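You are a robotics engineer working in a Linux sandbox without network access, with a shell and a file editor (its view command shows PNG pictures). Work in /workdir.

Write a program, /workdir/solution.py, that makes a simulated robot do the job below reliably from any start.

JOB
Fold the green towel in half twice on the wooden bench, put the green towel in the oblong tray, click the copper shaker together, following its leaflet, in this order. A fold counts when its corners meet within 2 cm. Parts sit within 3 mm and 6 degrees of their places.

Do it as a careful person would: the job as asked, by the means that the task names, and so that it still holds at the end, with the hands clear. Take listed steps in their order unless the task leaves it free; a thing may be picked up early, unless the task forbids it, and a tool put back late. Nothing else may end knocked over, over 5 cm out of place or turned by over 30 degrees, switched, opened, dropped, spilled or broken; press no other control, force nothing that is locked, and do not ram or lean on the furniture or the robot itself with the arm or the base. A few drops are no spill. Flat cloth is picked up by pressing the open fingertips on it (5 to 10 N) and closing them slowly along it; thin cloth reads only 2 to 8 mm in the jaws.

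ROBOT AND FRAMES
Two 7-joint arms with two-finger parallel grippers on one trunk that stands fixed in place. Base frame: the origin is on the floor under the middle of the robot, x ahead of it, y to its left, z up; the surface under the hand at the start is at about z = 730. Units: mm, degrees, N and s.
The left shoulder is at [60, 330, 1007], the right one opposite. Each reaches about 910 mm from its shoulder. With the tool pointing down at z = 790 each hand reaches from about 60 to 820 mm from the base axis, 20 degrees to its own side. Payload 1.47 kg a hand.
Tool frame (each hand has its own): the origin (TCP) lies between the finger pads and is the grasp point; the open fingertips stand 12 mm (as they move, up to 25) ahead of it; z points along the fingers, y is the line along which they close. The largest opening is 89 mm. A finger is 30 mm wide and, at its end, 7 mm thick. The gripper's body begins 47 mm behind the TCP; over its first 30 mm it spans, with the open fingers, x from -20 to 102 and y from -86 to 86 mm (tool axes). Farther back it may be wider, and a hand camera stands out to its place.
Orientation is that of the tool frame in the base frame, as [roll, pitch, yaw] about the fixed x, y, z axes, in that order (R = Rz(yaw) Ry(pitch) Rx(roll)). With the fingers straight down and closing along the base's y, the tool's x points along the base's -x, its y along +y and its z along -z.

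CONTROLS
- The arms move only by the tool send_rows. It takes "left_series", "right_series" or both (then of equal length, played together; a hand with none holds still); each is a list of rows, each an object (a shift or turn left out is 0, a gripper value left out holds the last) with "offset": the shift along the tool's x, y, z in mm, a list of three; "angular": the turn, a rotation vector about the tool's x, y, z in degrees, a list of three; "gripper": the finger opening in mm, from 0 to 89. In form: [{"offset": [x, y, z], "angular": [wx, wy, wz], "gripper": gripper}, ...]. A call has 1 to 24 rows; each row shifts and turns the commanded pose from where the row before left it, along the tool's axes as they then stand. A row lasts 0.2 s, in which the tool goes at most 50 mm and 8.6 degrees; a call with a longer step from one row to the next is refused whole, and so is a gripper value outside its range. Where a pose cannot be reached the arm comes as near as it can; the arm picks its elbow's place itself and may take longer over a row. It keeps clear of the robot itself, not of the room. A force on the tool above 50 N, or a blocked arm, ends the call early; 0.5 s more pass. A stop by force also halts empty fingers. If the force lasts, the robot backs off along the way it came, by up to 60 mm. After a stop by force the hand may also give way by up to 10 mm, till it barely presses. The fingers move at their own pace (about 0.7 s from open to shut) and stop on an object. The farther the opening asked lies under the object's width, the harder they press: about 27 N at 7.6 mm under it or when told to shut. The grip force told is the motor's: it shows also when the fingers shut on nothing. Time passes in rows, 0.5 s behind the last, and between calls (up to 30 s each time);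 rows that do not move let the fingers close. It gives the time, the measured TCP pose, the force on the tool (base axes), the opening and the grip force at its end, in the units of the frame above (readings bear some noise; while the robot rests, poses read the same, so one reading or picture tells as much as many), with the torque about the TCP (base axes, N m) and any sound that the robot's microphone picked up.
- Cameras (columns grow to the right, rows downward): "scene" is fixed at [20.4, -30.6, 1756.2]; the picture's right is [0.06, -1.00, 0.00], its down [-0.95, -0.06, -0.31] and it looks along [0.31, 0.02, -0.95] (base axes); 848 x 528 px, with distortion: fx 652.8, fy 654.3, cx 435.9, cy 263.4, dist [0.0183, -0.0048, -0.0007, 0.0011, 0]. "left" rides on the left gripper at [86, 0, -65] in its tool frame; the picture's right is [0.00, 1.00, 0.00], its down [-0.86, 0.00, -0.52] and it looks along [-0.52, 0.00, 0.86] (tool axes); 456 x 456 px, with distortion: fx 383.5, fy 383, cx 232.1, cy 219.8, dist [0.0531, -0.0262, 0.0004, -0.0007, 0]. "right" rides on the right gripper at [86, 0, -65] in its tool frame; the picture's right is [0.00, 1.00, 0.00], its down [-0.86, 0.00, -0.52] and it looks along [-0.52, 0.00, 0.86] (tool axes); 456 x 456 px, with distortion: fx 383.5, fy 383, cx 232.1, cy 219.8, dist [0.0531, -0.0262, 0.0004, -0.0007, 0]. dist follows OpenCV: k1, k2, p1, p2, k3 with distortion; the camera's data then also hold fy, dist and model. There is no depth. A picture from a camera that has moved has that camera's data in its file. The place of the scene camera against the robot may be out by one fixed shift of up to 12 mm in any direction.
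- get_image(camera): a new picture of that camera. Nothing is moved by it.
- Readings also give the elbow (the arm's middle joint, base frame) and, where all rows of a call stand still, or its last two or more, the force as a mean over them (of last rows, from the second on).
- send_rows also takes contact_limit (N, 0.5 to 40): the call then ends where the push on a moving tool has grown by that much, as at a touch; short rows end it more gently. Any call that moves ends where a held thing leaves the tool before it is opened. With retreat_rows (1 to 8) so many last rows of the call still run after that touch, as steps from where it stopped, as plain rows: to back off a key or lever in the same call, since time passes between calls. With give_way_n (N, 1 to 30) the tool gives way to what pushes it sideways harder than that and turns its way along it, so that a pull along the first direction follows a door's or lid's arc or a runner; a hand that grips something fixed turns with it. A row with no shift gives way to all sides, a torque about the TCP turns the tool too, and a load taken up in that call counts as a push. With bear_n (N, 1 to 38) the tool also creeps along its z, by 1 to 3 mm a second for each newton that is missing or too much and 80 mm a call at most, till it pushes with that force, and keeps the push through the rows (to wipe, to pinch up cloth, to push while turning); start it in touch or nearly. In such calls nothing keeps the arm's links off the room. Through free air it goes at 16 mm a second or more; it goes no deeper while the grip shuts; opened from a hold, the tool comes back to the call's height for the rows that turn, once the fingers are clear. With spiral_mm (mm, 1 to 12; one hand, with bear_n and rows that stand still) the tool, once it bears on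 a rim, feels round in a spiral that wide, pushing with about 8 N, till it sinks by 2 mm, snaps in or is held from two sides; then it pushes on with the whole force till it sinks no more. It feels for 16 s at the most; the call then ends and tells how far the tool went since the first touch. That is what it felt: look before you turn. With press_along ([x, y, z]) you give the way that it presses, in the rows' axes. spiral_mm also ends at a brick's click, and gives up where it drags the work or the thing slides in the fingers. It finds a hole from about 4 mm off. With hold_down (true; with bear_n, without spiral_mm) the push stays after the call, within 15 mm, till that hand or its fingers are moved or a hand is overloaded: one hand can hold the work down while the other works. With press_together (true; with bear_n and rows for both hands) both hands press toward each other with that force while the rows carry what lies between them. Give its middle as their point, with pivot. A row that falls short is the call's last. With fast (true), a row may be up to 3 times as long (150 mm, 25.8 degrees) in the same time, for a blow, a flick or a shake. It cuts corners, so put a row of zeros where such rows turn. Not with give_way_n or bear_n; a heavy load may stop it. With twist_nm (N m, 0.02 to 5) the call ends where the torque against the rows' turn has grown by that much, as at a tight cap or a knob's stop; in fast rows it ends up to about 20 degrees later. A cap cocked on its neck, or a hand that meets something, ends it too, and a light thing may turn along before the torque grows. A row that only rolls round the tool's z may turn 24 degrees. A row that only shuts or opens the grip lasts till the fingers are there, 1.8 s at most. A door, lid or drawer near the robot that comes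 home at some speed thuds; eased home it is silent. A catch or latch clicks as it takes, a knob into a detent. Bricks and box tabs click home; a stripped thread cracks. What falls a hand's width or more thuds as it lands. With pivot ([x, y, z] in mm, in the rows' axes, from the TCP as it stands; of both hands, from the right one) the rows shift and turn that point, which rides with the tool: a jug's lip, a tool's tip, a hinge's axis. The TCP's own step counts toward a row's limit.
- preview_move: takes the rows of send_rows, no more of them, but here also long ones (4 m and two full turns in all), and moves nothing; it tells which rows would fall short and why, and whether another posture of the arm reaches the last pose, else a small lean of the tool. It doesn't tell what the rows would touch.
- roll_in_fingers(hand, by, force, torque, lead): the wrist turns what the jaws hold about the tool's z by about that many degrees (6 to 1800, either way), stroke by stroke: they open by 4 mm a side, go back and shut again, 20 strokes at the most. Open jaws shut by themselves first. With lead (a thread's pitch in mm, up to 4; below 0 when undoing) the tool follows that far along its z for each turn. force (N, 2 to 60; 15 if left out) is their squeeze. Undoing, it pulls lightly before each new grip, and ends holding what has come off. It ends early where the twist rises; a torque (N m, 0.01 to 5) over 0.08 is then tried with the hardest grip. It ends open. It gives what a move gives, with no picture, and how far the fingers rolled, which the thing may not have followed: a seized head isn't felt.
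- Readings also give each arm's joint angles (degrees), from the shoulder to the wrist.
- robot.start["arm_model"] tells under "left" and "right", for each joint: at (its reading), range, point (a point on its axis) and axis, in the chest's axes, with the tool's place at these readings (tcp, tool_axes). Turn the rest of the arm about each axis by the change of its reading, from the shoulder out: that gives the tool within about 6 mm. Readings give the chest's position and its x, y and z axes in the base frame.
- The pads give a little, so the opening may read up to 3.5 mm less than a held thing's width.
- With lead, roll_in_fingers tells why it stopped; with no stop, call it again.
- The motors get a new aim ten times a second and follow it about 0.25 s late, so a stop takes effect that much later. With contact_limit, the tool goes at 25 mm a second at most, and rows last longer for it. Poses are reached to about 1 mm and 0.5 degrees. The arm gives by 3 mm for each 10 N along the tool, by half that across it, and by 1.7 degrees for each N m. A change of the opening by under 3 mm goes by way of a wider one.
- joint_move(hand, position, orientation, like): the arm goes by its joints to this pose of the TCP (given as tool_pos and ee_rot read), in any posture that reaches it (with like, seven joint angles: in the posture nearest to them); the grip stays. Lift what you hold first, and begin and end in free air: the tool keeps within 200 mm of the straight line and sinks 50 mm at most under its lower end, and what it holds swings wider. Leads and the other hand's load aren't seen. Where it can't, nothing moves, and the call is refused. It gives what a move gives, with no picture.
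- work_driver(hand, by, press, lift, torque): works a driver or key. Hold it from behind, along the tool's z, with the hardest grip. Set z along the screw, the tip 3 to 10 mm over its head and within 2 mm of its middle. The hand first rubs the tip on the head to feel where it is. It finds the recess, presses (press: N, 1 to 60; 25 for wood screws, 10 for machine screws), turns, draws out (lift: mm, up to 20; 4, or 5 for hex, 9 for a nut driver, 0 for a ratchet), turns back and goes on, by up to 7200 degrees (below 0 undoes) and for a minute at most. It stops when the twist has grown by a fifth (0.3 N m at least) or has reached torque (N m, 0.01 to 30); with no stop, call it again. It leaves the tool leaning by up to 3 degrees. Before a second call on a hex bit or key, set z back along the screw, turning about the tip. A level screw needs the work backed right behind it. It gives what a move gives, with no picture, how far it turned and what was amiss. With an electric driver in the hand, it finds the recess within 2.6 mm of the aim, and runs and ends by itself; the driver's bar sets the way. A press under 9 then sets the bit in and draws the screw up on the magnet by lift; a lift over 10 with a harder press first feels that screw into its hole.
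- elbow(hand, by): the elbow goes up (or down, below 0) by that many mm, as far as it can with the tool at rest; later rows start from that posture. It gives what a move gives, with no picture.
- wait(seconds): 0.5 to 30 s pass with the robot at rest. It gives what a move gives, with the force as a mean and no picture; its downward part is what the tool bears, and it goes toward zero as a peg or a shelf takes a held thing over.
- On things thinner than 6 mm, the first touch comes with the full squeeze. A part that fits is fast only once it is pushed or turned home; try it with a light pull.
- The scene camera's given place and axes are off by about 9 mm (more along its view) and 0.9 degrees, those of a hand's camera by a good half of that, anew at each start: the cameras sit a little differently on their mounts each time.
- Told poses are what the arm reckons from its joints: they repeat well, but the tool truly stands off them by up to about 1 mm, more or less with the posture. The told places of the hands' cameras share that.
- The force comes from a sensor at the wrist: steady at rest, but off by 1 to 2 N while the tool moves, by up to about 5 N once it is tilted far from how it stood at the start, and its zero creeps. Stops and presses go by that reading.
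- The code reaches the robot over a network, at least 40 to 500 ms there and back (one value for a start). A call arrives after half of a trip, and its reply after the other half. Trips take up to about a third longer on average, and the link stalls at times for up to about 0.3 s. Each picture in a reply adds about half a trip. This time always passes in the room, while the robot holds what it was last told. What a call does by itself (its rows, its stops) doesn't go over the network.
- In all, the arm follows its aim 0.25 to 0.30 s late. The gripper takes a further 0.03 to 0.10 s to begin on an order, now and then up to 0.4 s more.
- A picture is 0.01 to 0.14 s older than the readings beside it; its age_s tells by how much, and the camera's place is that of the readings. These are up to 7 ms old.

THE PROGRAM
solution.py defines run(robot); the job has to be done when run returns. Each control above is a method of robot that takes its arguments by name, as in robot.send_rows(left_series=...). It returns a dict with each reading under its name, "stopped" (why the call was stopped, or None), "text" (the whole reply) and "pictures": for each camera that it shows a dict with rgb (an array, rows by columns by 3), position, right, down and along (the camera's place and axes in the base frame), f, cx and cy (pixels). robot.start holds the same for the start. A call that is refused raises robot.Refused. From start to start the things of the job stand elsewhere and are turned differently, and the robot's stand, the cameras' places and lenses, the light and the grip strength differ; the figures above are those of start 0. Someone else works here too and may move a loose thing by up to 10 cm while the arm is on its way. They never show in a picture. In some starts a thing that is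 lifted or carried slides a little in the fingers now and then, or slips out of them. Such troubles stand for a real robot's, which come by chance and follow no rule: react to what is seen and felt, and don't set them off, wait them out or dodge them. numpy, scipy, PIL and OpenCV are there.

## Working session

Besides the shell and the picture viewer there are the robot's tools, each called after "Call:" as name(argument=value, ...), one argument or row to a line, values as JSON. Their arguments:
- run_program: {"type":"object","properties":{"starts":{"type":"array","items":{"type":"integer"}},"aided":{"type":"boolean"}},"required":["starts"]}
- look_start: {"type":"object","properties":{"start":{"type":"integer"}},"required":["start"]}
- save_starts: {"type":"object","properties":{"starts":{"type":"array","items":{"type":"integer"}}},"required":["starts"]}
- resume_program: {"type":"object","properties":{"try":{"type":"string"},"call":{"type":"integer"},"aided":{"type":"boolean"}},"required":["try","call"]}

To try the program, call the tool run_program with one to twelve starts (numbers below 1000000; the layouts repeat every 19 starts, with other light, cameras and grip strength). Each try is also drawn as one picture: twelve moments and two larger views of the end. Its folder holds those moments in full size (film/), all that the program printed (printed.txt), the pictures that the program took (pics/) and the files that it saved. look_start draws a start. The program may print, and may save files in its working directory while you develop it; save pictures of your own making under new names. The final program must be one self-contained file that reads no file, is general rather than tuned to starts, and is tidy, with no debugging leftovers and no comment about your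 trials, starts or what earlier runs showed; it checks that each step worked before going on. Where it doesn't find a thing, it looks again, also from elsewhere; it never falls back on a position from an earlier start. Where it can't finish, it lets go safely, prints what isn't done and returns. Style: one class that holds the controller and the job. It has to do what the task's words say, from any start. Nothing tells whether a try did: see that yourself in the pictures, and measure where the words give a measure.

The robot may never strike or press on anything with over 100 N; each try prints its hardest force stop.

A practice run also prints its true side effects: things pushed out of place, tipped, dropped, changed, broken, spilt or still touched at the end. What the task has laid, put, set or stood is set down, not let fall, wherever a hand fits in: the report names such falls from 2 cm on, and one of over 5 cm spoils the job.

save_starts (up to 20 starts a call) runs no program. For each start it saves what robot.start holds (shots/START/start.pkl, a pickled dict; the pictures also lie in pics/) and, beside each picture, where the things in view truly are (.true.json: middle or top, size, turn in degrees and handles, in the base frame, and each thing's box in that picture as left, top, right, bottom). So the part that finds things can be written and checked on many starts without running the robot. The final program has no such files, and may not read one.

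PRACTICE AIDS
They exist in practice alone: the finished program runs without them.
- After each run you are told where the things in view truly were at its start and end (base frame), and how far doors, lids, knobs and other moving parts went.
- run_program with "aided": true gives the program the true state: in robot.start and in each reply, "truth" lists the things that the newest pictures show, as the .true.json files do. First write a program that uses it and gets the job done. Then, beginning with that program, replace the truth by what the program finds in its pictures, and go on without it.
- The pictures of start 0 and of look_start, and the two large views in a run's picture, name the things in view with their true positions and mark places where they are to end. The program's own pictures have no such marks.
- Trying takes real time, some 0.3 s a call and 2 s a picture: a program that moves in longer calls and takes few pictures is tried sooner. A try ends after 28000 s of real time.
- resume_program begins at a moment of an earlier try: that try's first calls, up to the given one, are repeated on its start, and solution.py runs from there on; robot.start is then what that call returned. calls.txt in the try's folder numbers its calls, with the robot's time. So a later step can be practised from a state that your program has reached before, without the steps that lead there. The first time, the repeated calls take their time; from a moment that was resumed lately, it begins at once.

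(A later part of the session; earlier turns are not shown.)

```bash
cd /workdir; sed -n 900,1324p solution.py
```

```text
            return 3 * min(gaps) + min(4 * from_tray, from_tray, 16) + min(from_edge, 3) - np.linalg.norm(shift) / 5

        best = max((np.array([x, y], float) for x in range(0, 91, 10) for y in range(-30, 51, 5)), key=merit)
        if merit(best) < merit(np.zeros(2)) + 4:
            return towel
        self.park("left")
        self.shift_corners(towel, -1, best, best)
        self.park("right")
        return self.survey_towel("left", towel.middle + best, 2)

    def second_fold(self, towel):
        """Bring the right end onto the left one; gives the folded towel."""
        hand = min(HANDS, key=lambda h: distance(corner(towel, -1, -SIDE[h]), self.shoulder[h]))
        if hand == "right":
            self.park("left")
            towel = self.survey_towel(hand, towel.middle, 2)
        sides = towel.sides
        for depth, lane, tilt, thickest in END_PINCHES:
            right, heading = -towel.left, bearing(towel.ahead)
            near, free = corner(towel, -1, 1), corner(towel, -1, -1)
            point = edge_point(towel, free + lane * towel.ahead, right)
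            self.swing(hand, pose(point - 20 * right, BENCH_Z + 200, heading))
            held = self.pinch({hand: (point, right, heading)}, depth, 8.0, tilt) and 2.8 < self.width(hand) < thickest
            # A thick pleat unrolls short.
            from_fold = distance(self.where(hand), edge_point(towel, self.where(hand)[:2], towel.ahead))
            end = edge_point(towel, near + 22 * towel.ahead, towel.left) + (depth + 1 - self.width(hand) / 2) * right
            end = edge_point(towel, end, towel.ahead) - (from_fold + 0.6 * self.width(hand) - 2) * towel.ahead
            arch = ({hand: self.where(hand)}, {hand: end + 20 * right}, 95, 40)
            if held:
                tip = self.sight_corner("scene", free, right - towel.ahead)
                self.peel(*arch, ARCH[:4])
                if not self.stayed_behind([tip, tip + 60 * towel.ahead]):
                    break
            self.lay(arch[0], right, BENCH_Z + (18 if held else 10))
            towel = self.survey_towel(hand, towel.middle, 2)
        else:
            raise RuntimeError("the two layers of the towel's end do not come into the jaws")

        self.peel(*arch, ARCH[4:])
        self.lay({hand: end}, towel.left, BENCH_Z + 16)
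        for along in (lane, 25, 125):
            self.spread({hand: (near + along * towel.ahead + 6 * right, towel.left, heading)}, 84, BENCH_Z + 5)
        self.park("right")
        folded = self.survey_towel("left", towel.middle + sides[2] / 4 * towel.left, 4)
        if np.abs(folded.sides - sides * [1, 1, 0.5]).max() > 0.8 * FOLD_SLACK:
            raise RuntimeError("the corners of the second fold do not meet")
        return folded

    def turn_towel(self, towel, place):
        """Slide the folded towel to `place` and turn its closed fold toward the tray; gives the towel."""
        for lengthwise in (True, False):
            turn = 90 + bearing(self.tray.ahead) - bearing(towel.ahead)
            out = self.azimuth("left", (place + towel.middle) / 2)
            self.slide({"left": (pose(towel.middle, 0, out - turn / 2), place - towel.middle)}, turn)
            towel = self.survey_towel("left", place, 4)
            if (towel.sides[0] > towel.sides[2]) != lengthwise:
                raise RuntimeError("the towel does not turn toward the tray")
        return towel

    def turn_tray(self, pivot, middle, heading):
        """Slide the tray by its rim to `pivot`, turn it there to `heading` and leave it at `middle`."""
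        def rim(at, angle):
            return pose(at + (TRAY_SIZE[1] / 2 - 2) * direction(angle - 90), TRAY_FLOOR_Z + 5 + tips(19), angle)

        tray = self.find_tray(self.tray.middle)
        for _ in range(3):
            start = rim(tray.middle, bearing(tray.ahead))
            way = [rim(pivot, angle) for angle in np.linspace(start[3], heading, 20)] + [rim(middle, heading)]
            self.swing("left", shifted(start, z=150))
            if self.move({"left": [(shifted(start, z=up), 20.0) for up in (60, 20, 0)] + [(start, 0.0)] * 3}, step=25):
                self.move({"left": [(p, 0.0) for p in way]}, step=12)
            self.grip(["left"], 16.0)
            tray = self.find_tray(middle)
            if distance(tray.middle, middle) < 15 and abs(bearing(tray.ahead) - heading) < 7:
                return
        raise RuntimeError("the tray does not turn")

    def draw_in(self, towel):
        """Draw the towel in over the rim by a deep pinch of its closed fold, and pat that down."""
        for depth, thinnest in ((52, 4.3), (58, 4.3), (66, 3.8), (72, 2.5), (60, 2.5)):
            tray, point = self.tray, edge_point(towel, towel.middle, towel.left)
            length = (point - edge_point(towel, point, -towel.left)) @ towel.left
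            floor = TRAY_FLOOR_Z if off_tray(tray, point) < 0 else BENCH_Z
            self.swing("left", pose(point - 40 * towel.left, BENCH_Z + 170, bearing(towel.ahead)))
            held = self.pinch({"left": (point, towel.left, bearing(towel.ahead))}, depth, 11.0, 2.0, floor)
            lifted = pose(self.where("left"), BENCH_Z + 48 + tips(0), bearing(-tray.left))
            held = held and self.move({"left": [(lifted, 0.0)]}, step=10)
            if held and self.width("left") > thinnest:
                end = tray.middle + (length / 2 - depth + 14) * tray.ahead
                way = [pose(end - short * tray.ahead, lifted[2], lifted[3]) for short in (240, 20)]
                self.move({"left": [(p, 0.0) for p in way]}, step=10)
                self.lay({"left": end}, tray.ahead, TRAY_FLOOR_Z + 17)
                hump = pose(end + (0.55 * depth - 8) * tray.ahead, 0, bearing(tray.ahead))
                self.slide({"left": (hump, np.zeros(2))}, opening=35.0, force=6.0, floor=TRAY_FLOOR_Z + 3)
            else:
                end = lifted[:2] + 10 * tray.ahead
                self.lay({"left": end}, tray.ahead, floor + 17)
            towel = self.survey_towel("left", end - 60 * tray.ahead, 4)
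            tray = self.find_tray(tray.middle)
            if off_tray(tray, towel.outline).max() < 12:
                return
        raise RuntimeError("the towel does not lie inside the tray")

    def lay_in_tray(self, towel, flat):
        """Bring the towel into the tray with its closed fold ahead, so that the rim cannot part its layers.

        The tray is turned to meet it, in line with the middle of the `flat` towel, and set back. Gives the towel.
        """
        home = self.find_tray(self.tray.middle)
        place = home.middle - 360 * home.left
        place[0] = flat.middle[0] - 10
        pivot = place + 295 * home.left
        towel = self.turn_towel(towel, place)
        self.turn_tray(pivot, pivot, bearing(home.left))
        self.draw_in(towel)
        self.turn_tray(pivot, home.middle, bearing(home.ahead))
        return self.survey_towel("left", home.middle, 4)

    def even_up(self, towel, flat):
        """Stroke the upper layers back over the lower ones, if the rim has held those back, till the corners meet."""
        for allowed in (12.5, 9.0, 11.0, np.inf):
            top, way = see_top_corner(towel, flat, TRAY_FLOOR_Z + 5 * LAYER)
            short = -way @ towel.ahead
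            if short < allowed:
                break
            start = pose(top + 50 * towel.ahead + 45 * towel.left, 0, bearing(towel.left))
            self.slide({"left": (start, -short * towel.ahead)}, opening=10.0, force=8.0, floor=TRAY_FLOOR_Z)
            towel = self.survey_towel("left", towel.middle, 4)
        if np.linalg.norm(way) > FOLD_SLACK:
            raise RuntimeError("the towel's corners no longer meet")

    # ------------------------------------------------------------ finding the shaker's parts

    def find_parts(self, top, around):
        """Look for the shaker, built up to `top`, and the parts to come; gives the next one's tilt and bearing."""
        wanted = PARTS[PARTS.index(top):]
        self.places, best, lie = {}, 0.5, (0, 0.0)
        for shift in ((0, 0), (0, 250), (0, -250), (-100, 100)):
            spot = np.asarray(around) + shift
            out = self.azimuth("right", spot)
            views = [make_view(self.view_from_above("right", spot, height, out + turn, slant), self.mount["right"])
                     for height, turn, slant in ((400, -110, 27.0), (480, 0, 0.0), (400, 110, 27.0))]
            if not len(self.leaflet):
                self.leaflet = see_leaflet(views[1], spot)
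            self.places = {**see_parts(views, wanted[:1] + wanted[2:], top, spot, 330, 0.5), **self.places}
            for part in wanted[1:2]:
                score, tilt, toward, *place = see_lie(views, part, spot, 330)
                if score > best:
                    best, lie, self.places[part.name] = score, (tilt, toward), np.array(place)
            if top.name in self.places and (best > 0.72 or top == PARTS[-1]):
                break
        return lie

    def overhead(self, part, stacked, heading):
        """The pose that has the right hand's camera straight above the part."""
        p = pose((0, 0), 0, heading, lean(heading, 14.0))
        camera = at_height(self.places[part.name], BENCH_Z + max(outline_rings(part, stacked)[-1, 1] + 190, 255))
        p[:3] = camera - axes(p) @ CAMERA_PLACE
        return p

    def sight(self, part, stacked, heading):
        """Take the part's exact place from overhead; gives that view, or None if the part is no longer there."""
        self.rise(["right"], CLEAR)
        self.swing("right", self.overhead(part, stacked, heading))
        view = self.look("right")
        found = see_parts([view], [part], part if stacked else None, self.places[part.name], 15, 0.6)
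        place, share = fit_lip(view, part, (found or self.places)[part.name], part.seat * stacked)
        if share < (0.45 if found else 0.6):
            return None
        self.places[part.name] = place
        return view

    def is_between_fingers(self, part):
        return bool(see_parts([self.look("right")], [part], None, self.where("right")[:2], 6, 0.35))

    def is_over_shaker(self):
        """Whether the boot's black wall shows where it must if the shaker stands under the right hand."""
        view, here = self.look("right"), self.where("right")
        wall = here[:2] + PARTS[0].size / 2 * direction(here[3] + np.arange(-60, 61, 10)).T
        return sample(view, at_height(wall, BENCH_Z + 12)[None], colour_maps(view)["black"]).mean() > 0.45

    def obstacles(self, top, held=None):
        """Points on the leaflet, on the shaker as built up to `top`, and on the loose parts but the held one."""
        points = [at_height(self.leaflet[::4] + [0.35 * up, 0.0], BENCH_Z + up) for up in range(0, 241, 40)]
        for part in PARTS:
            if part.name in self.places and part != held:
                height = outline_rings(part, part == top)[-1, 1]
                points += [at_height(self.places[part.name] + part.size / 2 * circle(16), BENCH_Z + up)
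                           for up in np.linspace(0, height, 5)]
        return np.concatenate(points)

    # ------------------------------------------------------------ handling the shaker's parts

    def holds(self, part, slack=5.0):
        return abs(self.width("right") - part.size) < slack and self.state["right_grasp_force"] > 5

    def settle(self, p):
        """Bring the right hand to the pose, and once or twice more if it stops beside it."""
        for _ in range(3):
            if not self.move({"right": [(p, None)]}, step=20):
                return False
            if distance(self.where("right"), p) < 0.6:
                break
        return True

    def lower(self, p, step=2.0, force=4.0):
        """Take the right hand gently toward the pose; True if it meets something on the way."""
        before = self.state["right_force"][2]
        free = self.move({"right": [(p, None)]}, step=step, contact_limit=force)
        return not free or self.state["right_force"][2] - before > 2.5

    def pick(self, part, grasp, upright):
        """Come down to the pose and grip the part; False if it is not in the hand then."""
        self.move({"right": [(pose(grasp, BENCH_Z + CLEAR, grasp[3], grasp[4:]), part.size + 18)]})
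        if self.lower(shifted(grasp, z=15), 20) or self.lower(grasp, 5) or not self.settle(grasp):
            return False
        if upright and not self.is_between_fingers(part):
            return False
        self.move({"right": [(self.where("right"), part.size + gap) for gap in (4, -20, -20)]})
        return self.holds(part, 5.0 if upright else 13.0)

    def let_go(self, part):
        """Open the right hand a little wider than the part and take it straight up."""
        self.grip(["right"], part.size + 18)
        self.rise(["right"], CLEAR)

    def choose_grasp(self, part, top, failed):
        """The upright grasp with most room at the part and at the shaker, and that room."""
        here, there, points = self.places[part.name], self.places[top.name], self.obstacles(top, part)
        out, z = self.azimuth("right", (here + there) / 2), BENCH_Z + part.hold + tips(part.size)

        def merit(heading):
            gaps = (room(pose(here, z, heading), part.size + 18, points),
                    room(pose(there, z + part.seat, heading), part.size + 18, self.obstacles(top, top)))
            wrist = min(distance(place - 100 * direction(heading), self.shoulder["right"]) for place in (here, there))
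            tried = sum(abs(wrap(heading - other, 180)) < 30 for other in failed)
            return 4 * min(*gaps, 8) + 2 * min(*gaps, 30) + min(wrist, 220) / 2 - 20 * tried - abs(heading - out) / 15

        for heading in sorted(out + np.arange(-140, 141, 10), key=merit, reverse=True) + [out]:
            if all(self.posture("right", self.overhead(thing, thing == top, heading))[1] < 2 for thing in (part, top)):
                break
        return pose(here, z, heading), room(pose(here, z, heading), part.size + 18, points)

    def stand_aside(self, part, top, tilt, toward, clearing):
        """Set a fallen or hemmed-in part down in the clear, turned as far toward upright as the hand can.

        The hand takes it with the camera dipped and sets it down with the camera raised, pointing across
        the arm, which keeps the wrist off the bench. Gives the bearing of its top, should it still lie.
        """
        here, points = self.places[part.name], self.obstacles(top, part)
        out, opening = self.azimuth("right", here), part.size + 18
        headings = toward + np.array([0, -20, 20, 180, 160, 200]) if tilt % 180 else out + np.arange(-150, 151, 15)
        wanted = max((tilt - rest for rest in (0,) + part.rests if 0 < tilt - rest <= 100), default=min(tilt, 100))
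        plans = []
        for heading in headings:
            askew = abs(wrap(heading - toward)) if tilt % 180 else 0.0
            for dip in (0, 14, 21, 28):
                turn = wanted if askew < 90 and dip + RAISE >= wanted else 0
                grasp = waist_grasp(part, tilt, here, heading, -dip)
                gap = room(grasp, opening, points)
                cost = dip / 4 + abs(wrap(askew, 180)) / 2 + abs(wrap(heading - out)) / 30
                if abs(wrap(heading - out)) < 165:
                    plans.append((5 * min(gap, 5) + min(gap, 20) + turn / 3 - cost, grasp, dip, turn, askew > 90))
        plans.sort(key=lambda plan: -plan[0])
        _, grasp, dip, turn, backward = next((p for p in plans if self.posture("right", p[1])[1] < 2), plans[0])
        rests = [waist_grasp(part, tilt - turn, spot, self.azimuth("right", spot) - 85, turn - dip)
                 for spot in clearing + [(x, y) for y in (-100, -50, 0, 50) for x in (-40, 20)]]
        rest = max(rests, key=lambda p: min(room(p, opening, points), 40)
                   - abs(distance(p, self.shoulder["right"]) - 530) / 5)

        self.rise(["right"])
        self.swing("right", pose(grasp, BENCH_Z + 220, grasp[3], grasp[4:]))
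        level = grasp[2] + max(outline_rings(top, True)[-1, 1] + 15, 55)
        way = [shifted(grasp, z=8), pose(grasp, level, grasp[3]), pose(rest, level, rest[3]), shifted(rest, z=40)]
        if self.pick(part, grasp, False):
            self.move({"right": [(p, None) for p in way]}, step=20)
            if self.holds(part, 13.0):
                self.lower(shifted(self.where("right"), z=rest[2] - 15 - self.where("right")[2]), 3.0, 3.0)
        self.let_go(part)
        return rest[3] + 180 * backward

    def insert(self, part, top, grasp):
        """Carry the held part over the shaker and lower it into its seat; False if it has not gone in."""
        rim = pose(self.places[top.name], grasp[2] + outline_rings(top, True)[-1, 1], grasp[3])
        lifted, high = shifted(grasp, z=55), max(rim[2] + 16, grasp[2] + 55)
        beside = shifted(lifted, unit((rim - grasp)[:2]) * max(distance(grasp, rim) - 90, 0))
        if min(room(p, part.size, self.obstacles(top, part)) for p in np.linspace(lifted, beside, 8)) < 15:
            beside = lifted
        way = [shifted(grasp, z=8), lifted, beside, pose(beside, high, rim[3]), pose(rim, high, rim[3])]
        if not (self.move({"right": [(p, None) for p in way]}, step=20) and self.holds(part)):
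            return False
        if high > rim[2] + 20 and self.lower(shifted(rim, z=16), 10):
            return False
        if not (self.settle(shifted(rim, z=12)) and self.is_over_shaker()):
            return False
        snaps = self.snaps
        if not (self.lower(shifted(rim, z=-20)) and self.holds(part)):
            return False
        seated = max(self.where("right")[2], rim[2]) - 4.5
        if self.where("right")[2] > seated and self.snaps == snaps:
            self.move({"right": [(self.where("right"), None)] * 6}, bear_n=9, spiral_mm=4)
        return self.snaps > snaps or self.where("right")[2] <= seated and self.holds(part)

    def put_back(self, part, grasp):
        """Set the part down where it came from, if the hand still holds it, and take the hand away."""
        here = self.where("right")
        if self.holds(part, 13.0) and here[2] > grasp[2] + 2:
            self.move({"right": [(pose(p, max(here[2] + 25, grasp[2] + 60), here[3]), None) for p in (here, grasp)]},
                      step=20)
            if self.holds(part, 13.0) and not self.lower(shifted(grasp, z=20), 10):
                self.lower(shifted(grasp, z=-4))
        self.let_go(part)

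    def press_home(self, part, heading, snaps):
        """Press on the part till it snaps, if it is one that does; True if its top then stands where it should."""
        level = BENCH_Z + outline_rings(part, True)[-1, 1] + tips(10)
        p = pose(self.places[part.name], level, heading)
        self.grip(["right"], 10)
        self.move({"right": [(pose(p, BENCH_Z + CLEAR, heading), None)]})
        if self.settle(shifted(p, z=16)) and self.is_over_shaker() and self.lower(shifted(p, z=-6)):
            for force in (18, 28, 36) if part.snaps else (6,):
                self.move({"right": [(self.where("right"), None)] * 10}, bear_n=force)
                if self.snaps > snaps:
                    break
        miss = self.where("right")[2] - level
        self.rise(["right"], CLEAR)
        return abs(miss) < 3 and (self.snaps > snaps or not part.snaps)

    # ------------------------------------------------------------ the shaker's steps

    def bring_part(self, part, top, around, clearing):
        """Get the part into its seat on the shaker that is built up to `top`; gives the hand's heading there."""
        failed, stand, lie, laid = [], None, (0, 0.0), None
        for attempt in range(12):
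            stand = self.places.get(top.name, stand)
            if attempt or not {part.name, top.name} <= set(self.places):
                lie = self.find_parts(top, around)
            if failed and not lie[0] and distance(self.places.get(part.name, stand), stand) < 6:
                # It has slipped from the fingers and is not on the bench: it may have fallen into its seat.
                self.places[part.name] = self.places.get(top.name, stand)
                if self.sight(part, True, failed[-1]):
                    return failed[-1]
                del self.places[part.name]
            if not {part.name, top.name} <= set(self.places):
                raise RuntimeError(f"the {top.name} and the {part.name} are not both seen")
            grasp, gap = self.choose_grasp(part, top, failed)
            if not lie[0] and gap > 2:
                view = self.sight(top, True, grasp[3]) and self.sight(part, False, grasp[3])
                if view and part.marked not in (None, is_marked(view, part, self.places[part.name])):
                    lie = (180, 0.0)
                else:
                    grasp[:2] = self.places[part.name]
                    if view and self.pick(part, grasp, True) and self.insert(part, top, grasp):
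                        self.places[part.name] = self.where("right")[:2]
                        self.let_go(part)
                        return grasp[3]
                    self.put_back(part, grasp)
                    failed.append(grasp[3])
                    continue
            if part.marked is not None and laid is not None:
                # Its outline is the same from both ends: the top is the one toward which it was laid.
                lie = (lie[0], laid + wrap(lie[1] - laid, 180))
            laid = self.stand_aside(part, top, *lie, clearing)
        raise RuntimeError(f"the {part.name} does not go into its place")

    def build_shaker(self, around, clearing):
        self.park("left")
        self.places = {}
        for top, part in zip(PARTS, PARTS[1:]):
            snaps = self.snaps
            heading = self.bring_part(part, top, around, clearing)
            self.places.pop(top.name, None)
            for attempt in range(3):
                if attempt and not self.sight(part, True, heading):
                    self.find_parts(part, around)
                if top == PARTS[0] or part.name in self.places and self.press_home(part, heading, snaps):
                    break
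            else:
                raise RuntimeError(f"the {part.name} does not sit home")

    # ------------------------------------------------------------ the job

    def do(self):
        self.rise(HANDS, 330)
        self.park("right")
        self.park("left")
        middle = self.find_towel()
        self.calibrate("left", middle)
        self.find_tray(middle + [0.0, 330.0])
        self.park("left")
        self.calibrate("right", middle)
        beside = middle - [0.0, 345.0]
        self.find_parts(PARTS[0], beside)
        towel = self.survey_towel("right", middle, 1)
        bench_edge = see_bench_edge(towel)
        towel = self.draw_near(towel, bench_edge)
        freed = self.free_towel(towel)
        flat = self.flatten(freed)
        strip = self.first_fold(flat, creased=freed is not towel)
        towel = self.second_fold(self.make_room(strip, bench_edge))
        self.left_to_do.pop(0)
        self.even_up(self.lay_in_tray(towel, flat), flat)
        self.left_to_do.pop(0)
        self.build_shaker(beside, middle)
        self.left_to_do.pop(0)

    def stand_clear(self):
        """Let go of whatever is held, close above where it rests, and take both hands away."""
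        for hand in HANDS:
            if self.state[hand + "_grasp_force"] > 2:
                here = self.where(hand)
                self.move({hand: [(pose(here, BENCH_Z + 8 + tips(self.width(hand)), here[3]), None)]},
                          step=5, contact_limit=4.0)
                self.grip([hand], min(self.width(hand) + 18, OPEN))
        for hand in HANDS:
            self.park(hand)


def run(robot):
    job = Job(robot)
    try:
        job.do()
    except (RuntimeError, robot.Refused) as trouble:
        print(f"Stopped, as {trouble}. Not done: {', '.join(job.left_to_do)}.")
    job.stand_clear()
```

```bash
cd /workdir; wc -c runs/134_start*/printed.txt; head -5 runs/134_start187/calls.txt; for d in runs/133_start* runs/134_start*; do echo $d $(wc -l < $d/calls.txt) $(grep -ci -E "left the|leaves|thud|slip" $d/calls.txt); done; sed -n 225,300p runs/134_start187/calls.txt | cut -c1-200
```

```text
0 runs/134_start185/printed.txt
0 runs/134_start186/printed.txt
0 runs/134_start187/printed.txt
0 runs/134_start188/printed.txt
0 runs/134_start189/printed.txt
0 runs/134_start190/printed.txt
0 runs/134_start191/printed.txt
0 total
1 1.2 s send_rows
2 4.5 s joint_move
3 8.0 s joint_move
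4 8.5 s get_image
5 12.2 s joint_move
runs/133_start173 269 0
runs/133_start174 266 0
runs/133_start175 286 0
runs/133_start176 270 0
runs/133_start177 272 0
runs/133_start178 284 0
runs/133_start179 287 0
runs/133_start180 256 0
runs/133_start181 290 0
runs/133_start182 295 0
runs/133_start183 266 0
runs/133_start184 262 0
runs/134_start185 255 0
runs/134_start186 260 0
runs/134_start187 437 0
runs/134_start188 271 0
runs/134_start189 240 0
runs/134_start190 251 0
runs/134_start191 251 0
225 498.2 s send_rows
226 499.5 s send_rows
227 501.7 s send_rows
228 502.8 s send_rows
229 504.2 s send_rows
230 505.3 s send_rows
231 505.7 s get_image
232 508.9 s send_rows
233 511.9 s send_rows
234 513.0 s send_rows
235 514.1 s send_rows
236 515.9 s joint_move
237 516.3 s get_image
238 518.7 s joint_move
239 519.2 s get_image
240 521.1 s send_rows
241 527.7 s send_rows
242 529.2 s send_rows
243 530.4 s send_rows
244 530.8 s get_image
245 532.9 s send_rows
246 534.8 s send_rows
247 537.5 s send_rows
248 543.4 s joint_move
249 543.9 s get_image
250 547.2 s joint_move
251 547.6 s get_image
252 550.9 s joint_move
253 551.4 s get_image
254 555.3 s joint_move
255 556.6 s send_rows
256 563.1 s send_rows
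257 564.9 s send_rows
258 566.1 s send_rows
259 567.4 s send_rows
260 568.5 s send_rows
261 570.5 s send_rows
262 576.2 s send_rows
263 580.9 s send_rows
264 582.8 s send_rows
265 584.4 s send_rows
266 585.6 s send_rows
267 587.5 s send_rows
268 590.1 s joint_move
269 590.5 s get_image
270 594.6 s joint_move
271 595.0 s get_image
272 598.3 s joint_move
273 598.8 s get_image
274 605.3 s joint_move
275 605.7 s get_image
276 609.0 s joint_move
277 609.5 s get_image
278 612.8 s joint_move
279 613.2 s get_image
280 617.3 s joint_move
281 617.7 s get_image
282 620.8 s joint_move
283 621.2 s get_image
284 623.6 s send_rows
285 626.2 s joint_move
286 627.8 s send_rows
287 634.4 s send_rows
288 636.1 s send_rows
289 637.2 s send_rows
290 639.2 s send_rows
291 645.3 s send_rows
292 647.3 s send_rows
293 648.4 s send_rows
294 649.7 s send_rows
295 651.6 s send_rows
296 654.0 s joint_move
297 654.4 s get_image
298 657.7 s joint_move
299 658.2 s get_image
300 661.4 s joint_move
```

View /workdir/runs/134_start187/film.png

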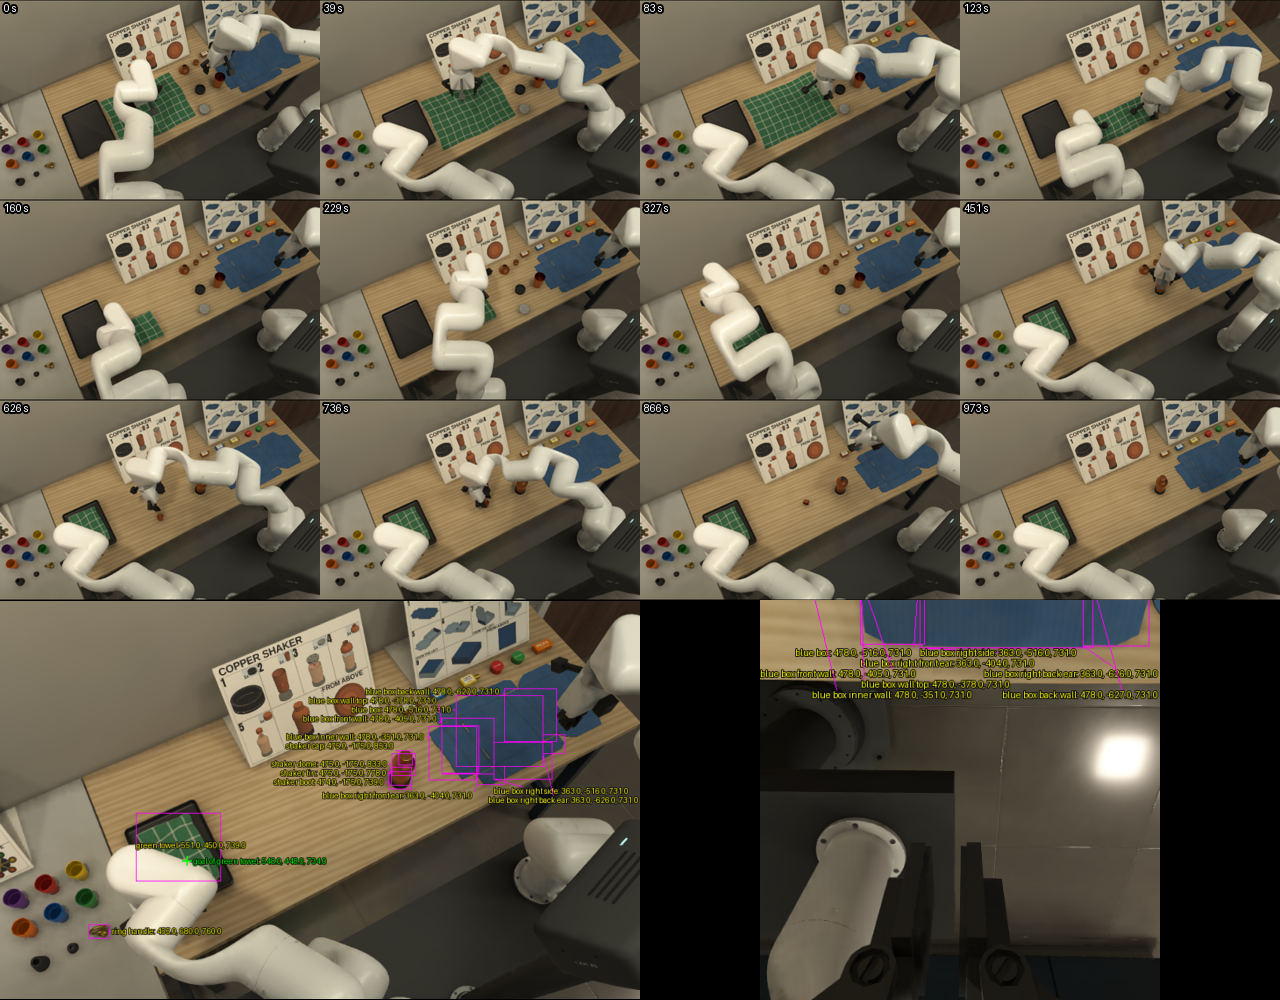

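View /workdir/runs/134_start188/film.png

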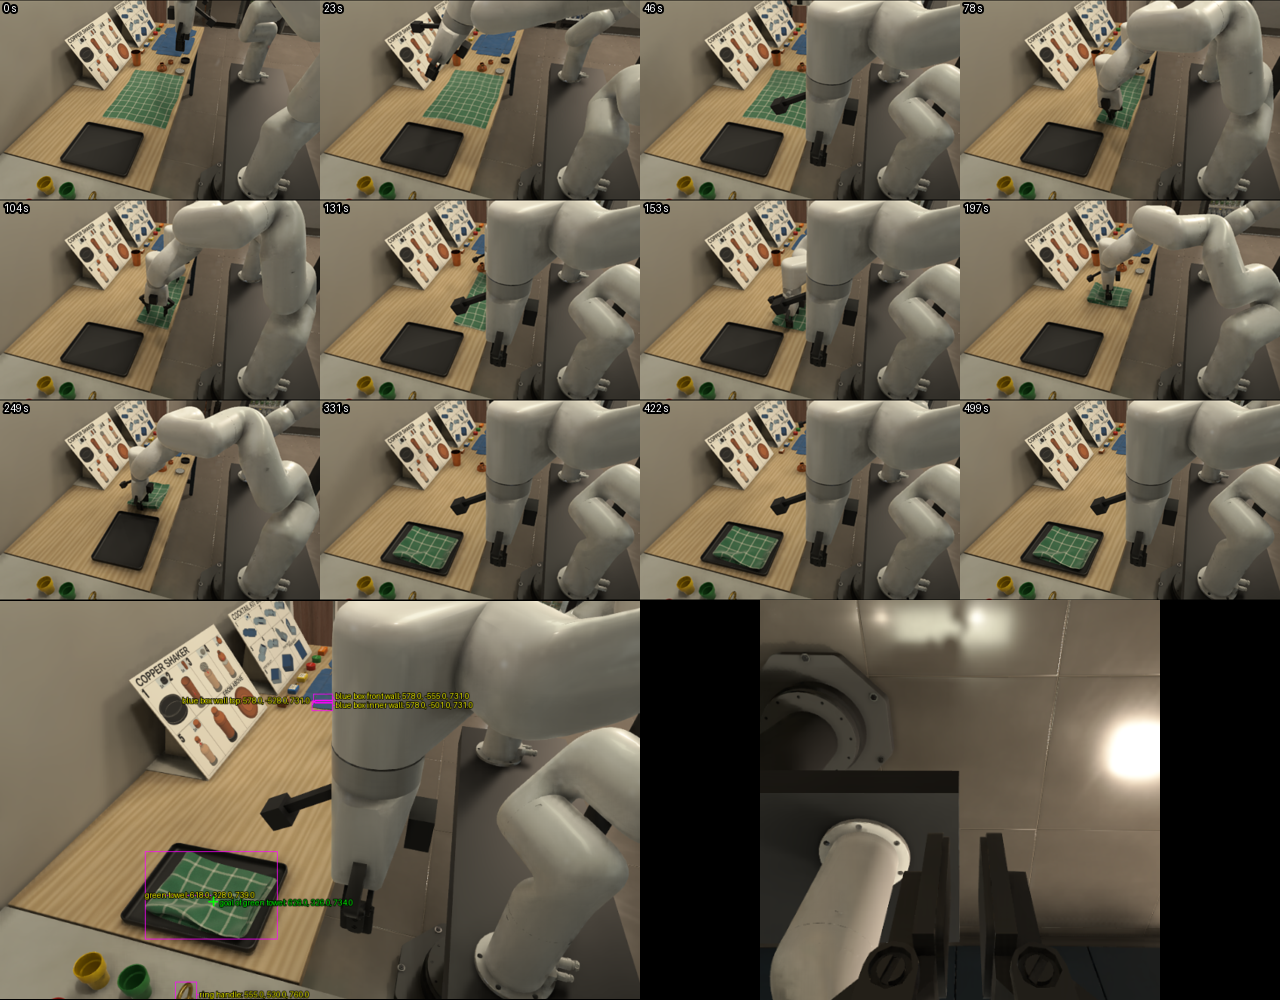

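```bash
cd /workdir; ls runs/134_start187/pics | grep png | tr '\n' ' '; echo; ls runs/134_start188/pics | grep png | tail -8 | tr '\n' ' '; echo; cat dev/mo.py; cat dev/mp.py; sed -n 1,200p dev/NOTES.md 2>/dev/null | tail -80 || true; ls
```

```text
000_left.png 000_right.png 000_scene.png 005_scene.png 007_left.png 010_left.png 012_left.png 015_left.png 019_right.png 022_right.png 025_right.png 027_right.png 030_right.png 032_right.png 035_right.png 037_right.png 051_right.png 061_left.png 062_right.png 076_left.png 083_scene.png 085_scene.png 110_left.png 113_left.png 123_left.png 134_left.png 136_left.png 146_left.png 167_left.png 169_left.png 171_left.png 182_left.png 184_left.png 193_left.png 197_right.png 199_right.png 202_right.png 204_right.png 207_right.png 212_right.png 218_right.png 223_right.png 225_right.png 231_right.png 236_right.png 244_right.png 249_right.png 251_right.png 257_right.png 263_right.png 272_right.png 278_right.png 280_right.png 285_right.png 291_right.png 293_right.png 295_right.png 312_right.png 315_right.png 317_right.png 319_right.png 321_right.png 323_right.png 325_right.png 327_right.png 342_right.png 344_right.png 347_right.png 365_right.png 367_right.png 369_right.png 371_right.png 373_right.png 392_right.png 394_right.png 396_right.png 412_right.png 414_right.png 416_right.png 418_right.png 421_right.png 438_right.png 441_right.png 443_right.png 457_right.png 460_right.png 462_right.png 464_right.png 466_right.png 472_right.png 476_right.png 483_right.png 
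265_right.png 269_right.png 280_right.png 286_right.png 288_right.png 294_right.png 298_right.png 306_right.png 
"""mo.py RUN_startN:pic..: raw pictures side by side"""
import sys,glob,cv2,numpy as np
a=[cv2.imread(glob.glob(f'/workdir/runs/{x.split(":")[0]}/p{int(x.split(":")[1]):03d}_*.png')[0]) for x in sys.argv[1:]]
n=3 if len(a)<=6 else 4; s=456 if n==3 else 330; a=[cv2.resize(i,(s,s),interpolation=cv2.INTER_AREA) for i in a]
for i,x in zip(a,sys.argv[1:]): cv2.putText(i,x,(4,16),0,0.5,(0,255,255),1)
a+=[a[0]*0]*(-len(a)%n); cv2.imwrite('/workdir/my/a.png',np.vstack([np.hstack(a[i:i+n]) for i in range(0,len(a),n)]))
"""mp.py RUN_startN:num..: the run's own pictures side by side"""
import sys,glob,cv2,numpy as np
a=[cv2.imread(glob.glob(f'/workdir/runs/{x.split(":")[0]}/pics/{int(x.split(":")[1]):03d}_*.png')[0]) for x in sys.argv[1:]]
n=3 if len(a)<=6 else 4; s=456 if n==3 else 330; a=[cv2.resize(i,(s,s),interpolation=cv2.INTER_AREA) for i in a]
for i,x in zip(a,sys.argv[1:]): cv2.putText(i,x,(4,16),0,0.5,(0,255,255),1)
a+=[a[0]*0]*(-len(a)%n); cv2.imwrite('/workdir/my/a.png',np.vstack([np.hstack(a[i:i+n]) for i in range(0,len(a),n)]))
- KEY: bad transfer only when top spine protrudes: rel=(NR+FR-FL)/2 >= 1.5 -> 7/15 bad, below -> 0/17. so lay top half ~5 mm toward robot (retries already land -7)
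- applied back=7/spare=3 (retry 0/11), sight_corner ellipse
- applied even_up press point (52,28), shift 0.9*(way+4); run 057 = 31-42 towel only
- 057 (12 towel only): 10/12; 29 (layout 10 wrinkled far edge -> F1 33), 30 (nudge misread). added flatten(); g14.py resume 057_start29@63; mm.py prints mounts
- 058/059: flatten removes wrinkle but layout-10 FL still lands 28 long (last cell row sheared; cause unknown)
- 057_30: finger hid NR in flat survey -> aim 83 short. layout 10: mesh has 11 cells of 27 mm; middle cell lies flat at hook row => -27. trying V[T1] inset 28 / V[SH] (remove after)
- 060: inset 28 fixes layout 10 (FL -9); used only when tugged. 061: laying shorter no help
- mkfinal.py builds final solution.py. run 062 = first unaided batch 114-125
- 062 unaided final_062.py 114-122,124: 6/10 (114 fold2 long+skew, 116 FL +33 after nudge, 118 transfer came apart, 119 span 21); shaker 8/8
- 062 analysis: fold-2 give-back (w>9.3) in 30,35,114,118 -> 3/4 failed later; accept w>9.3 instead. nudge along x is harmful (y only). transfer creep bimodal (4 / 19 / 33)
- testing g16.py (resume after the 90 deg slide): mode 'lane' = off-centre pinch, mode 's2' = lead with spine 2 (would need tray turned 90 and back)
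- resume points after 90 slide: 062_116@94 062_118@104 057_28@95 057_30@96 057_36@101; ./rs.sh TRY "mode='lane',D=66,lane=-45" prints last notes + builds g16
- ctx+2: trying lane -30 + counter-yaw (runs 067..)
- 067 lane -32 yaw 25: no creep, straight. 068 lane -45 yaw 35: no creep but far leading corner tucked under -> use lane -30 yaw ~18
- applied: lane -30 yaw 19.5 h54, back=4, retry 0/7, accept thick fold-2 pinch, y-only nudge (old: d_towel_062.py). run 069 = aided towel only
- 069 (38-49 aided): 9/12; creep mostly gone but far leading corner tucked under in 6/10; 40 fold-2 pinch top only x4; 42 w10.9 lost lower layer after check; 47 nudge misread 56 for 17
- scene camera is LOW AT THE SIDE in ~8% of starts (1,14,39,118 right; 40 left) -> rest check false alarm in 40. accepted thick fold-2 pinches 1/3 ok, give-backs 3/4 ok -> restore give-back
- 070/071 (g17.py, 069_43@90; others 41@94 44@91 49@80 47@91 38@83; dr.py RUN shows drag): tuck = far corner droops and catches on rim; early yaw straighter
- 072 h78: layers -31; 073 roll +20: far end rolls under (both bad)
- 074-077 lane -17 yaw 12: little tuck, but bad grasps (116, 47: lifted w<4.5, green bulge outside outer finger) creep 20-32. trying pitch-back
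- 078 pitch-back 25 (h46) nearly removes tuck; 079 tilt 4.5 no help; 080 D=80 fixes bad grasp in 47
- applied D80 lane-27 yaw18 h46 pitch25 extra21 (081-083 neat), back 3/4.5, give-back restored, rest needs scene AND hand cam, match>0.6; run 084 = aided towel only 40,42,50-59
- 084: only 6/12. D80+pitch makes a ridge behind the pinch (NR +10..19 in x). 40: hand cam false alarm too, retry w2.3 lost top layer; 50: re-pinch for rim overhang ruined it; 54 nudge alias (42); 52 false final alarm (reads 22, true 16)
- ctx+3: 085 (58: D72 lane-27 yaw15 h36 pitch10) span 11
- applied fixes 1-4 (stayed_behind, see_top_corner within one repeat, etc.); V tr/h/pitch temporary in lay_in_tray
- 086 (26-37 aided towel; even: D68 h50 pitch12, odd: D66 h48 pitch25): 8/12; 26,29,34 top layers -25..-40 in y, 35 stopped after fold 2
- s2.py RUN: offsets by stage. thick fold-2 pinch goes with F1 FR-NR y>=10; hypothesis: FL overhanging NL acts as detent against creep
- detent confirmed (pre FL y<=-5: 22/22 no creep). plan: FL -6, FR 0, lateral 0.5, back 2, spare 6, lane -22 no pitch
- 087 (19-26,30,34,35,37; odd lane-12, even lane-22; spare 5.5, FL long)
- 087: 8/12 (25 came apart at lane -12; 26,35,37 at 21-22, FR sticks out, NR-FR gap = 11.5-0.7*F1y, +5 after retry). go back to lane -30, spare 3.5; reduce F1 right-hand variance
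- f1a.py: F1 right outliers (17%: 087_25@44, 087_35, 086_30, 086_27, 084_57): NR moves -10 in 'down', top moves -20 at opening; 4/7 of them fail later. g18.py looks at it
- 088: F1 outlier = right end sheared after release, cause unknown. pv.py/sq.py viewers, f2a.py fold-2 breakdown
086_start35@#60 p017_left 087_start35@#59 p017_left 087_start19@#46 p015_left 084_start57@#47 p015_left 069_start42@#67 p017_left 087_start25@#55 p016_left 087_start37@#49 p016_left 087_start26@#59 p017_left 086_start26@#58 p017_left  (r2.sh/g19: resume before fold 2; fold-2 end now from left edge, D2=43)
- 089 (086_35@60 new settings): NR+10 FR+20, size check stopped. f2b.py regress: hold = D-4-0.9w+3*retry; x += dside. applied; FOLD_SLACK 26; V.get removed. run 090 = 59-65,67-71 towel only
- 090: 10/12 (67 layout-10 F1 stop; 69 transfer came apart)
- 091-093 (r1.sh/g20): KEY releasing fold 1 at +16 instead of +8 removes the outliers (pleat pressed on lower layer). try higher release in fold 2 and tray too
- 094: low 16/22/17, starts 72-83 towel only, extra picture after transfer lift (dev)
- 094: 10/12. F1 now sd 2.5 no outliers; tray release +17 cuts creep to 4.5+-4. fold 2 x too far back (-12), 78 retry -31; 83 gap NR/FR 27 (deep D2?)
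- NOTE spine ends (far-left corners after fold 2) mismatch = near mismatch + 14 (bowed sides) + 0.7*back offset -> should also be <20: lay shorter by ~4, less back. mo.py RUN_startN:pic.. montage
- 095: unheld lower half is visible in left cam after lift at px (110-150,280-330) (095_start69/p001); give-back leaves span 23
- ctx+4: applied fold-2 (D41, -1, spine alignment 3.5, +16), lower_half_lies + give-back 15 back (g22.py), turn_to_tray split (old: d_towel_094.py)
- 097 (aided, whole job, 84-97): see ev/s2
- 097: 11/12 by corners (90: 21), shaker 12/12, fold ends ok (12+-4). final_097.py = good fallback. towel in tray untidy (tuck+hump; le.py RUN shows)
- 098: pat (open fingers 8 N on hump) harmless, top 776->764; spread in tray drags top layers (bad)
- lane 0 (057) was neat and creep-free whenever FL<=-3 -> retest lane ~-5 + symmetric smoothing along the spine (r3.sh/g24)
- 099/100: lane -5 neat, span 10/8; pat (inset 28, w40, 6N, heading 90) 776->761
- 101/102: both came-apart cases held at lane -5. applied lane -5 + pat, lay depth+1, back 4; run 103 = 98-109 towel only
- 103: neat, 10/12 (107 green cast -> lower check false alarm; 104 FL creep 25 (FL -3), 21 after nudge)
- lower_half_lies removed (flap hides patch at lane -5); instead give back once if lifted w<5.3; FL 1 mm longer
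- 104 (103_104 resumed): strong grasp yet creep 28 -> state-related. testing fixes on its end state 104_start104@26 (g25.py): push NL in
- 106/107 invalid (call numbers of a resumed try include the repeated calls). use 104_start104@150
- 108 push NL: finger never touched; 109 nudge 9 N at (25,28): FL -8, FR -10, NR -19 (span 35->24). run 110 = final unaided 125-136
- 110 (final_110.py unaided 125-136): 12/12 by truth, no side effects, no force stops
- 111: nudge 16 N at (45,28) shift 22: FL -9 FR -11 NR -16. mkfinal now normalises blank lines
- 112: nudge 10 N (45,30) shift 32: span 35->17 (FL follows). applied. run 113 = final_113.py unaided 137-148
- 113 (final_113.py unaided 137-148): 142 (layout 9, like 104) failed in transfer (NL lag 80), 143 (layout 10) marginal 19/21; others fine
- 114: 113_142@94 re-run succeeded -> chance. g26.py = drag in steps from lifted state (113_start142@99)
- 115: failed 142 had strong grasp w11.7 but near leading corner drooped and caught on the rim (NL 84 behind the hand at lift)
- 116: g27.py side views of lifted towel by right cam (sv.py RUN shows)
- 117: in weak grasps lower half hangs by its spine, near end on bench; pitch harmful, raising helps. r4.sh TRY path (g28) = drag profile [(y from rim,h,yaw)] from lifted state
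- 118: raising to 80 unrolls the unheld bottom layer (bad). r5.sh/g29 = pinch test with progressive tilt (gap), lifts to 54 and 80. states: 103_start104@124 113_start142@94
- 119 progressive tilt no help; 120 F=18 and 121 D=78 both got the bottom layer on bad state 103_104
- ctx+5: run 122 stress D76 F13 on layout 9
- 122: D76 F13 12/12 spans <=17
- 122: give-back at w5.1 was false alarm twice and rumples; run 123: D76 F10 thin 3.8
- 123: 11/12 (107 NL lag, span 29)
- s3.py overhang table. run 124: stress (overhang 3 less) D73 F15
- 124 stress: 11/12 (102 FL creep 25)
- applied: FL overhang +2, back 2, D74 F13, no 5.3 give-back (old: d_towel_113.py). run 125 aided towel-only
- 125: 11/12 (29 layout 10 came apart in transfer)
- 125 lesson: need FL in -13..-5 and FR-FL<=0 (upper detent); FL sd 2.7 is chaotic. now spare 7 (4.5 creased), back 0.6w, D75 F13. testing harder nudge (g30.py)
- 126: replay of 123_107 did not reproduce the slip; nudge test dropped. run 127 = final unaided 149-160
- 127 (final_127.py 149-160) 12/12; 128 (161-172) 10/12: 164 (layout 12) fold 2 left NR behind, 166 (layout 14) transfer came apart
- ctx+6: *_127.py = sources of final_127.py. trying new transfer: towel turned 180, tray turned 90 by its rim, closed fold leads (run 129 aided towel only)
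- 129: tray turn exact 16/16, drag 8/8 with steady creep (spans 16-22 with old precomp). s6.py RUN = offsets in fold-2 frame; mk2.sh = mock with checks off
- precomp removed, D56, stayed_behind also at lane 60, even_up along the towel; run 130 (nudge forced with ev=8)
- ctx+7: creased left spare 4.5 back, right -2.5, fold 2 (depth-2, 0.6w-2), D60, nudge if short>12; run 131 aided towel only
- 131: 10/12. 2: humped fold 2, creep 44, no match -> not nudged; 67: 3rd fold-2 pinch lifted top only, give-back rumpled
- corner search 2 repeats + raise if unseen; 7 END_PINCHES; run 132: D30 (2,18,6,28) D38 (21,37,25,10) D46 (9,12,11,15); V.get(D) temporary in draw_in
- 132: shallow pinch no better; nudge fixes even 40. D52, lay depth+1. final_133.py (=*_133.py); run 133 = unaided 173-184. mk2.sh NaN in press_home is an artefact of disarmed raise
__pycache__
dev
my
pics
runs
shots
solution.py
start0
```

```bash
cd /workdir/dev; R=134_start187; python3 mp.py $R:278 $R:280 $R:285 $R:291 $R:293 $R:295 $R:312 $R:315 $R:317 $R:342 $R:344 $R:347; cp ../my/a.png ../my/c187a.png; python3 mp.py $R:371 $R:373 $R:394 $R:418 $R:421 $R:441 $R:464 $R:466 $R:472 134_start188:286 134_start188:298 134_start188:306; cp ../my/a.png ../my/c187b.png
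```

```text
(no output)
```

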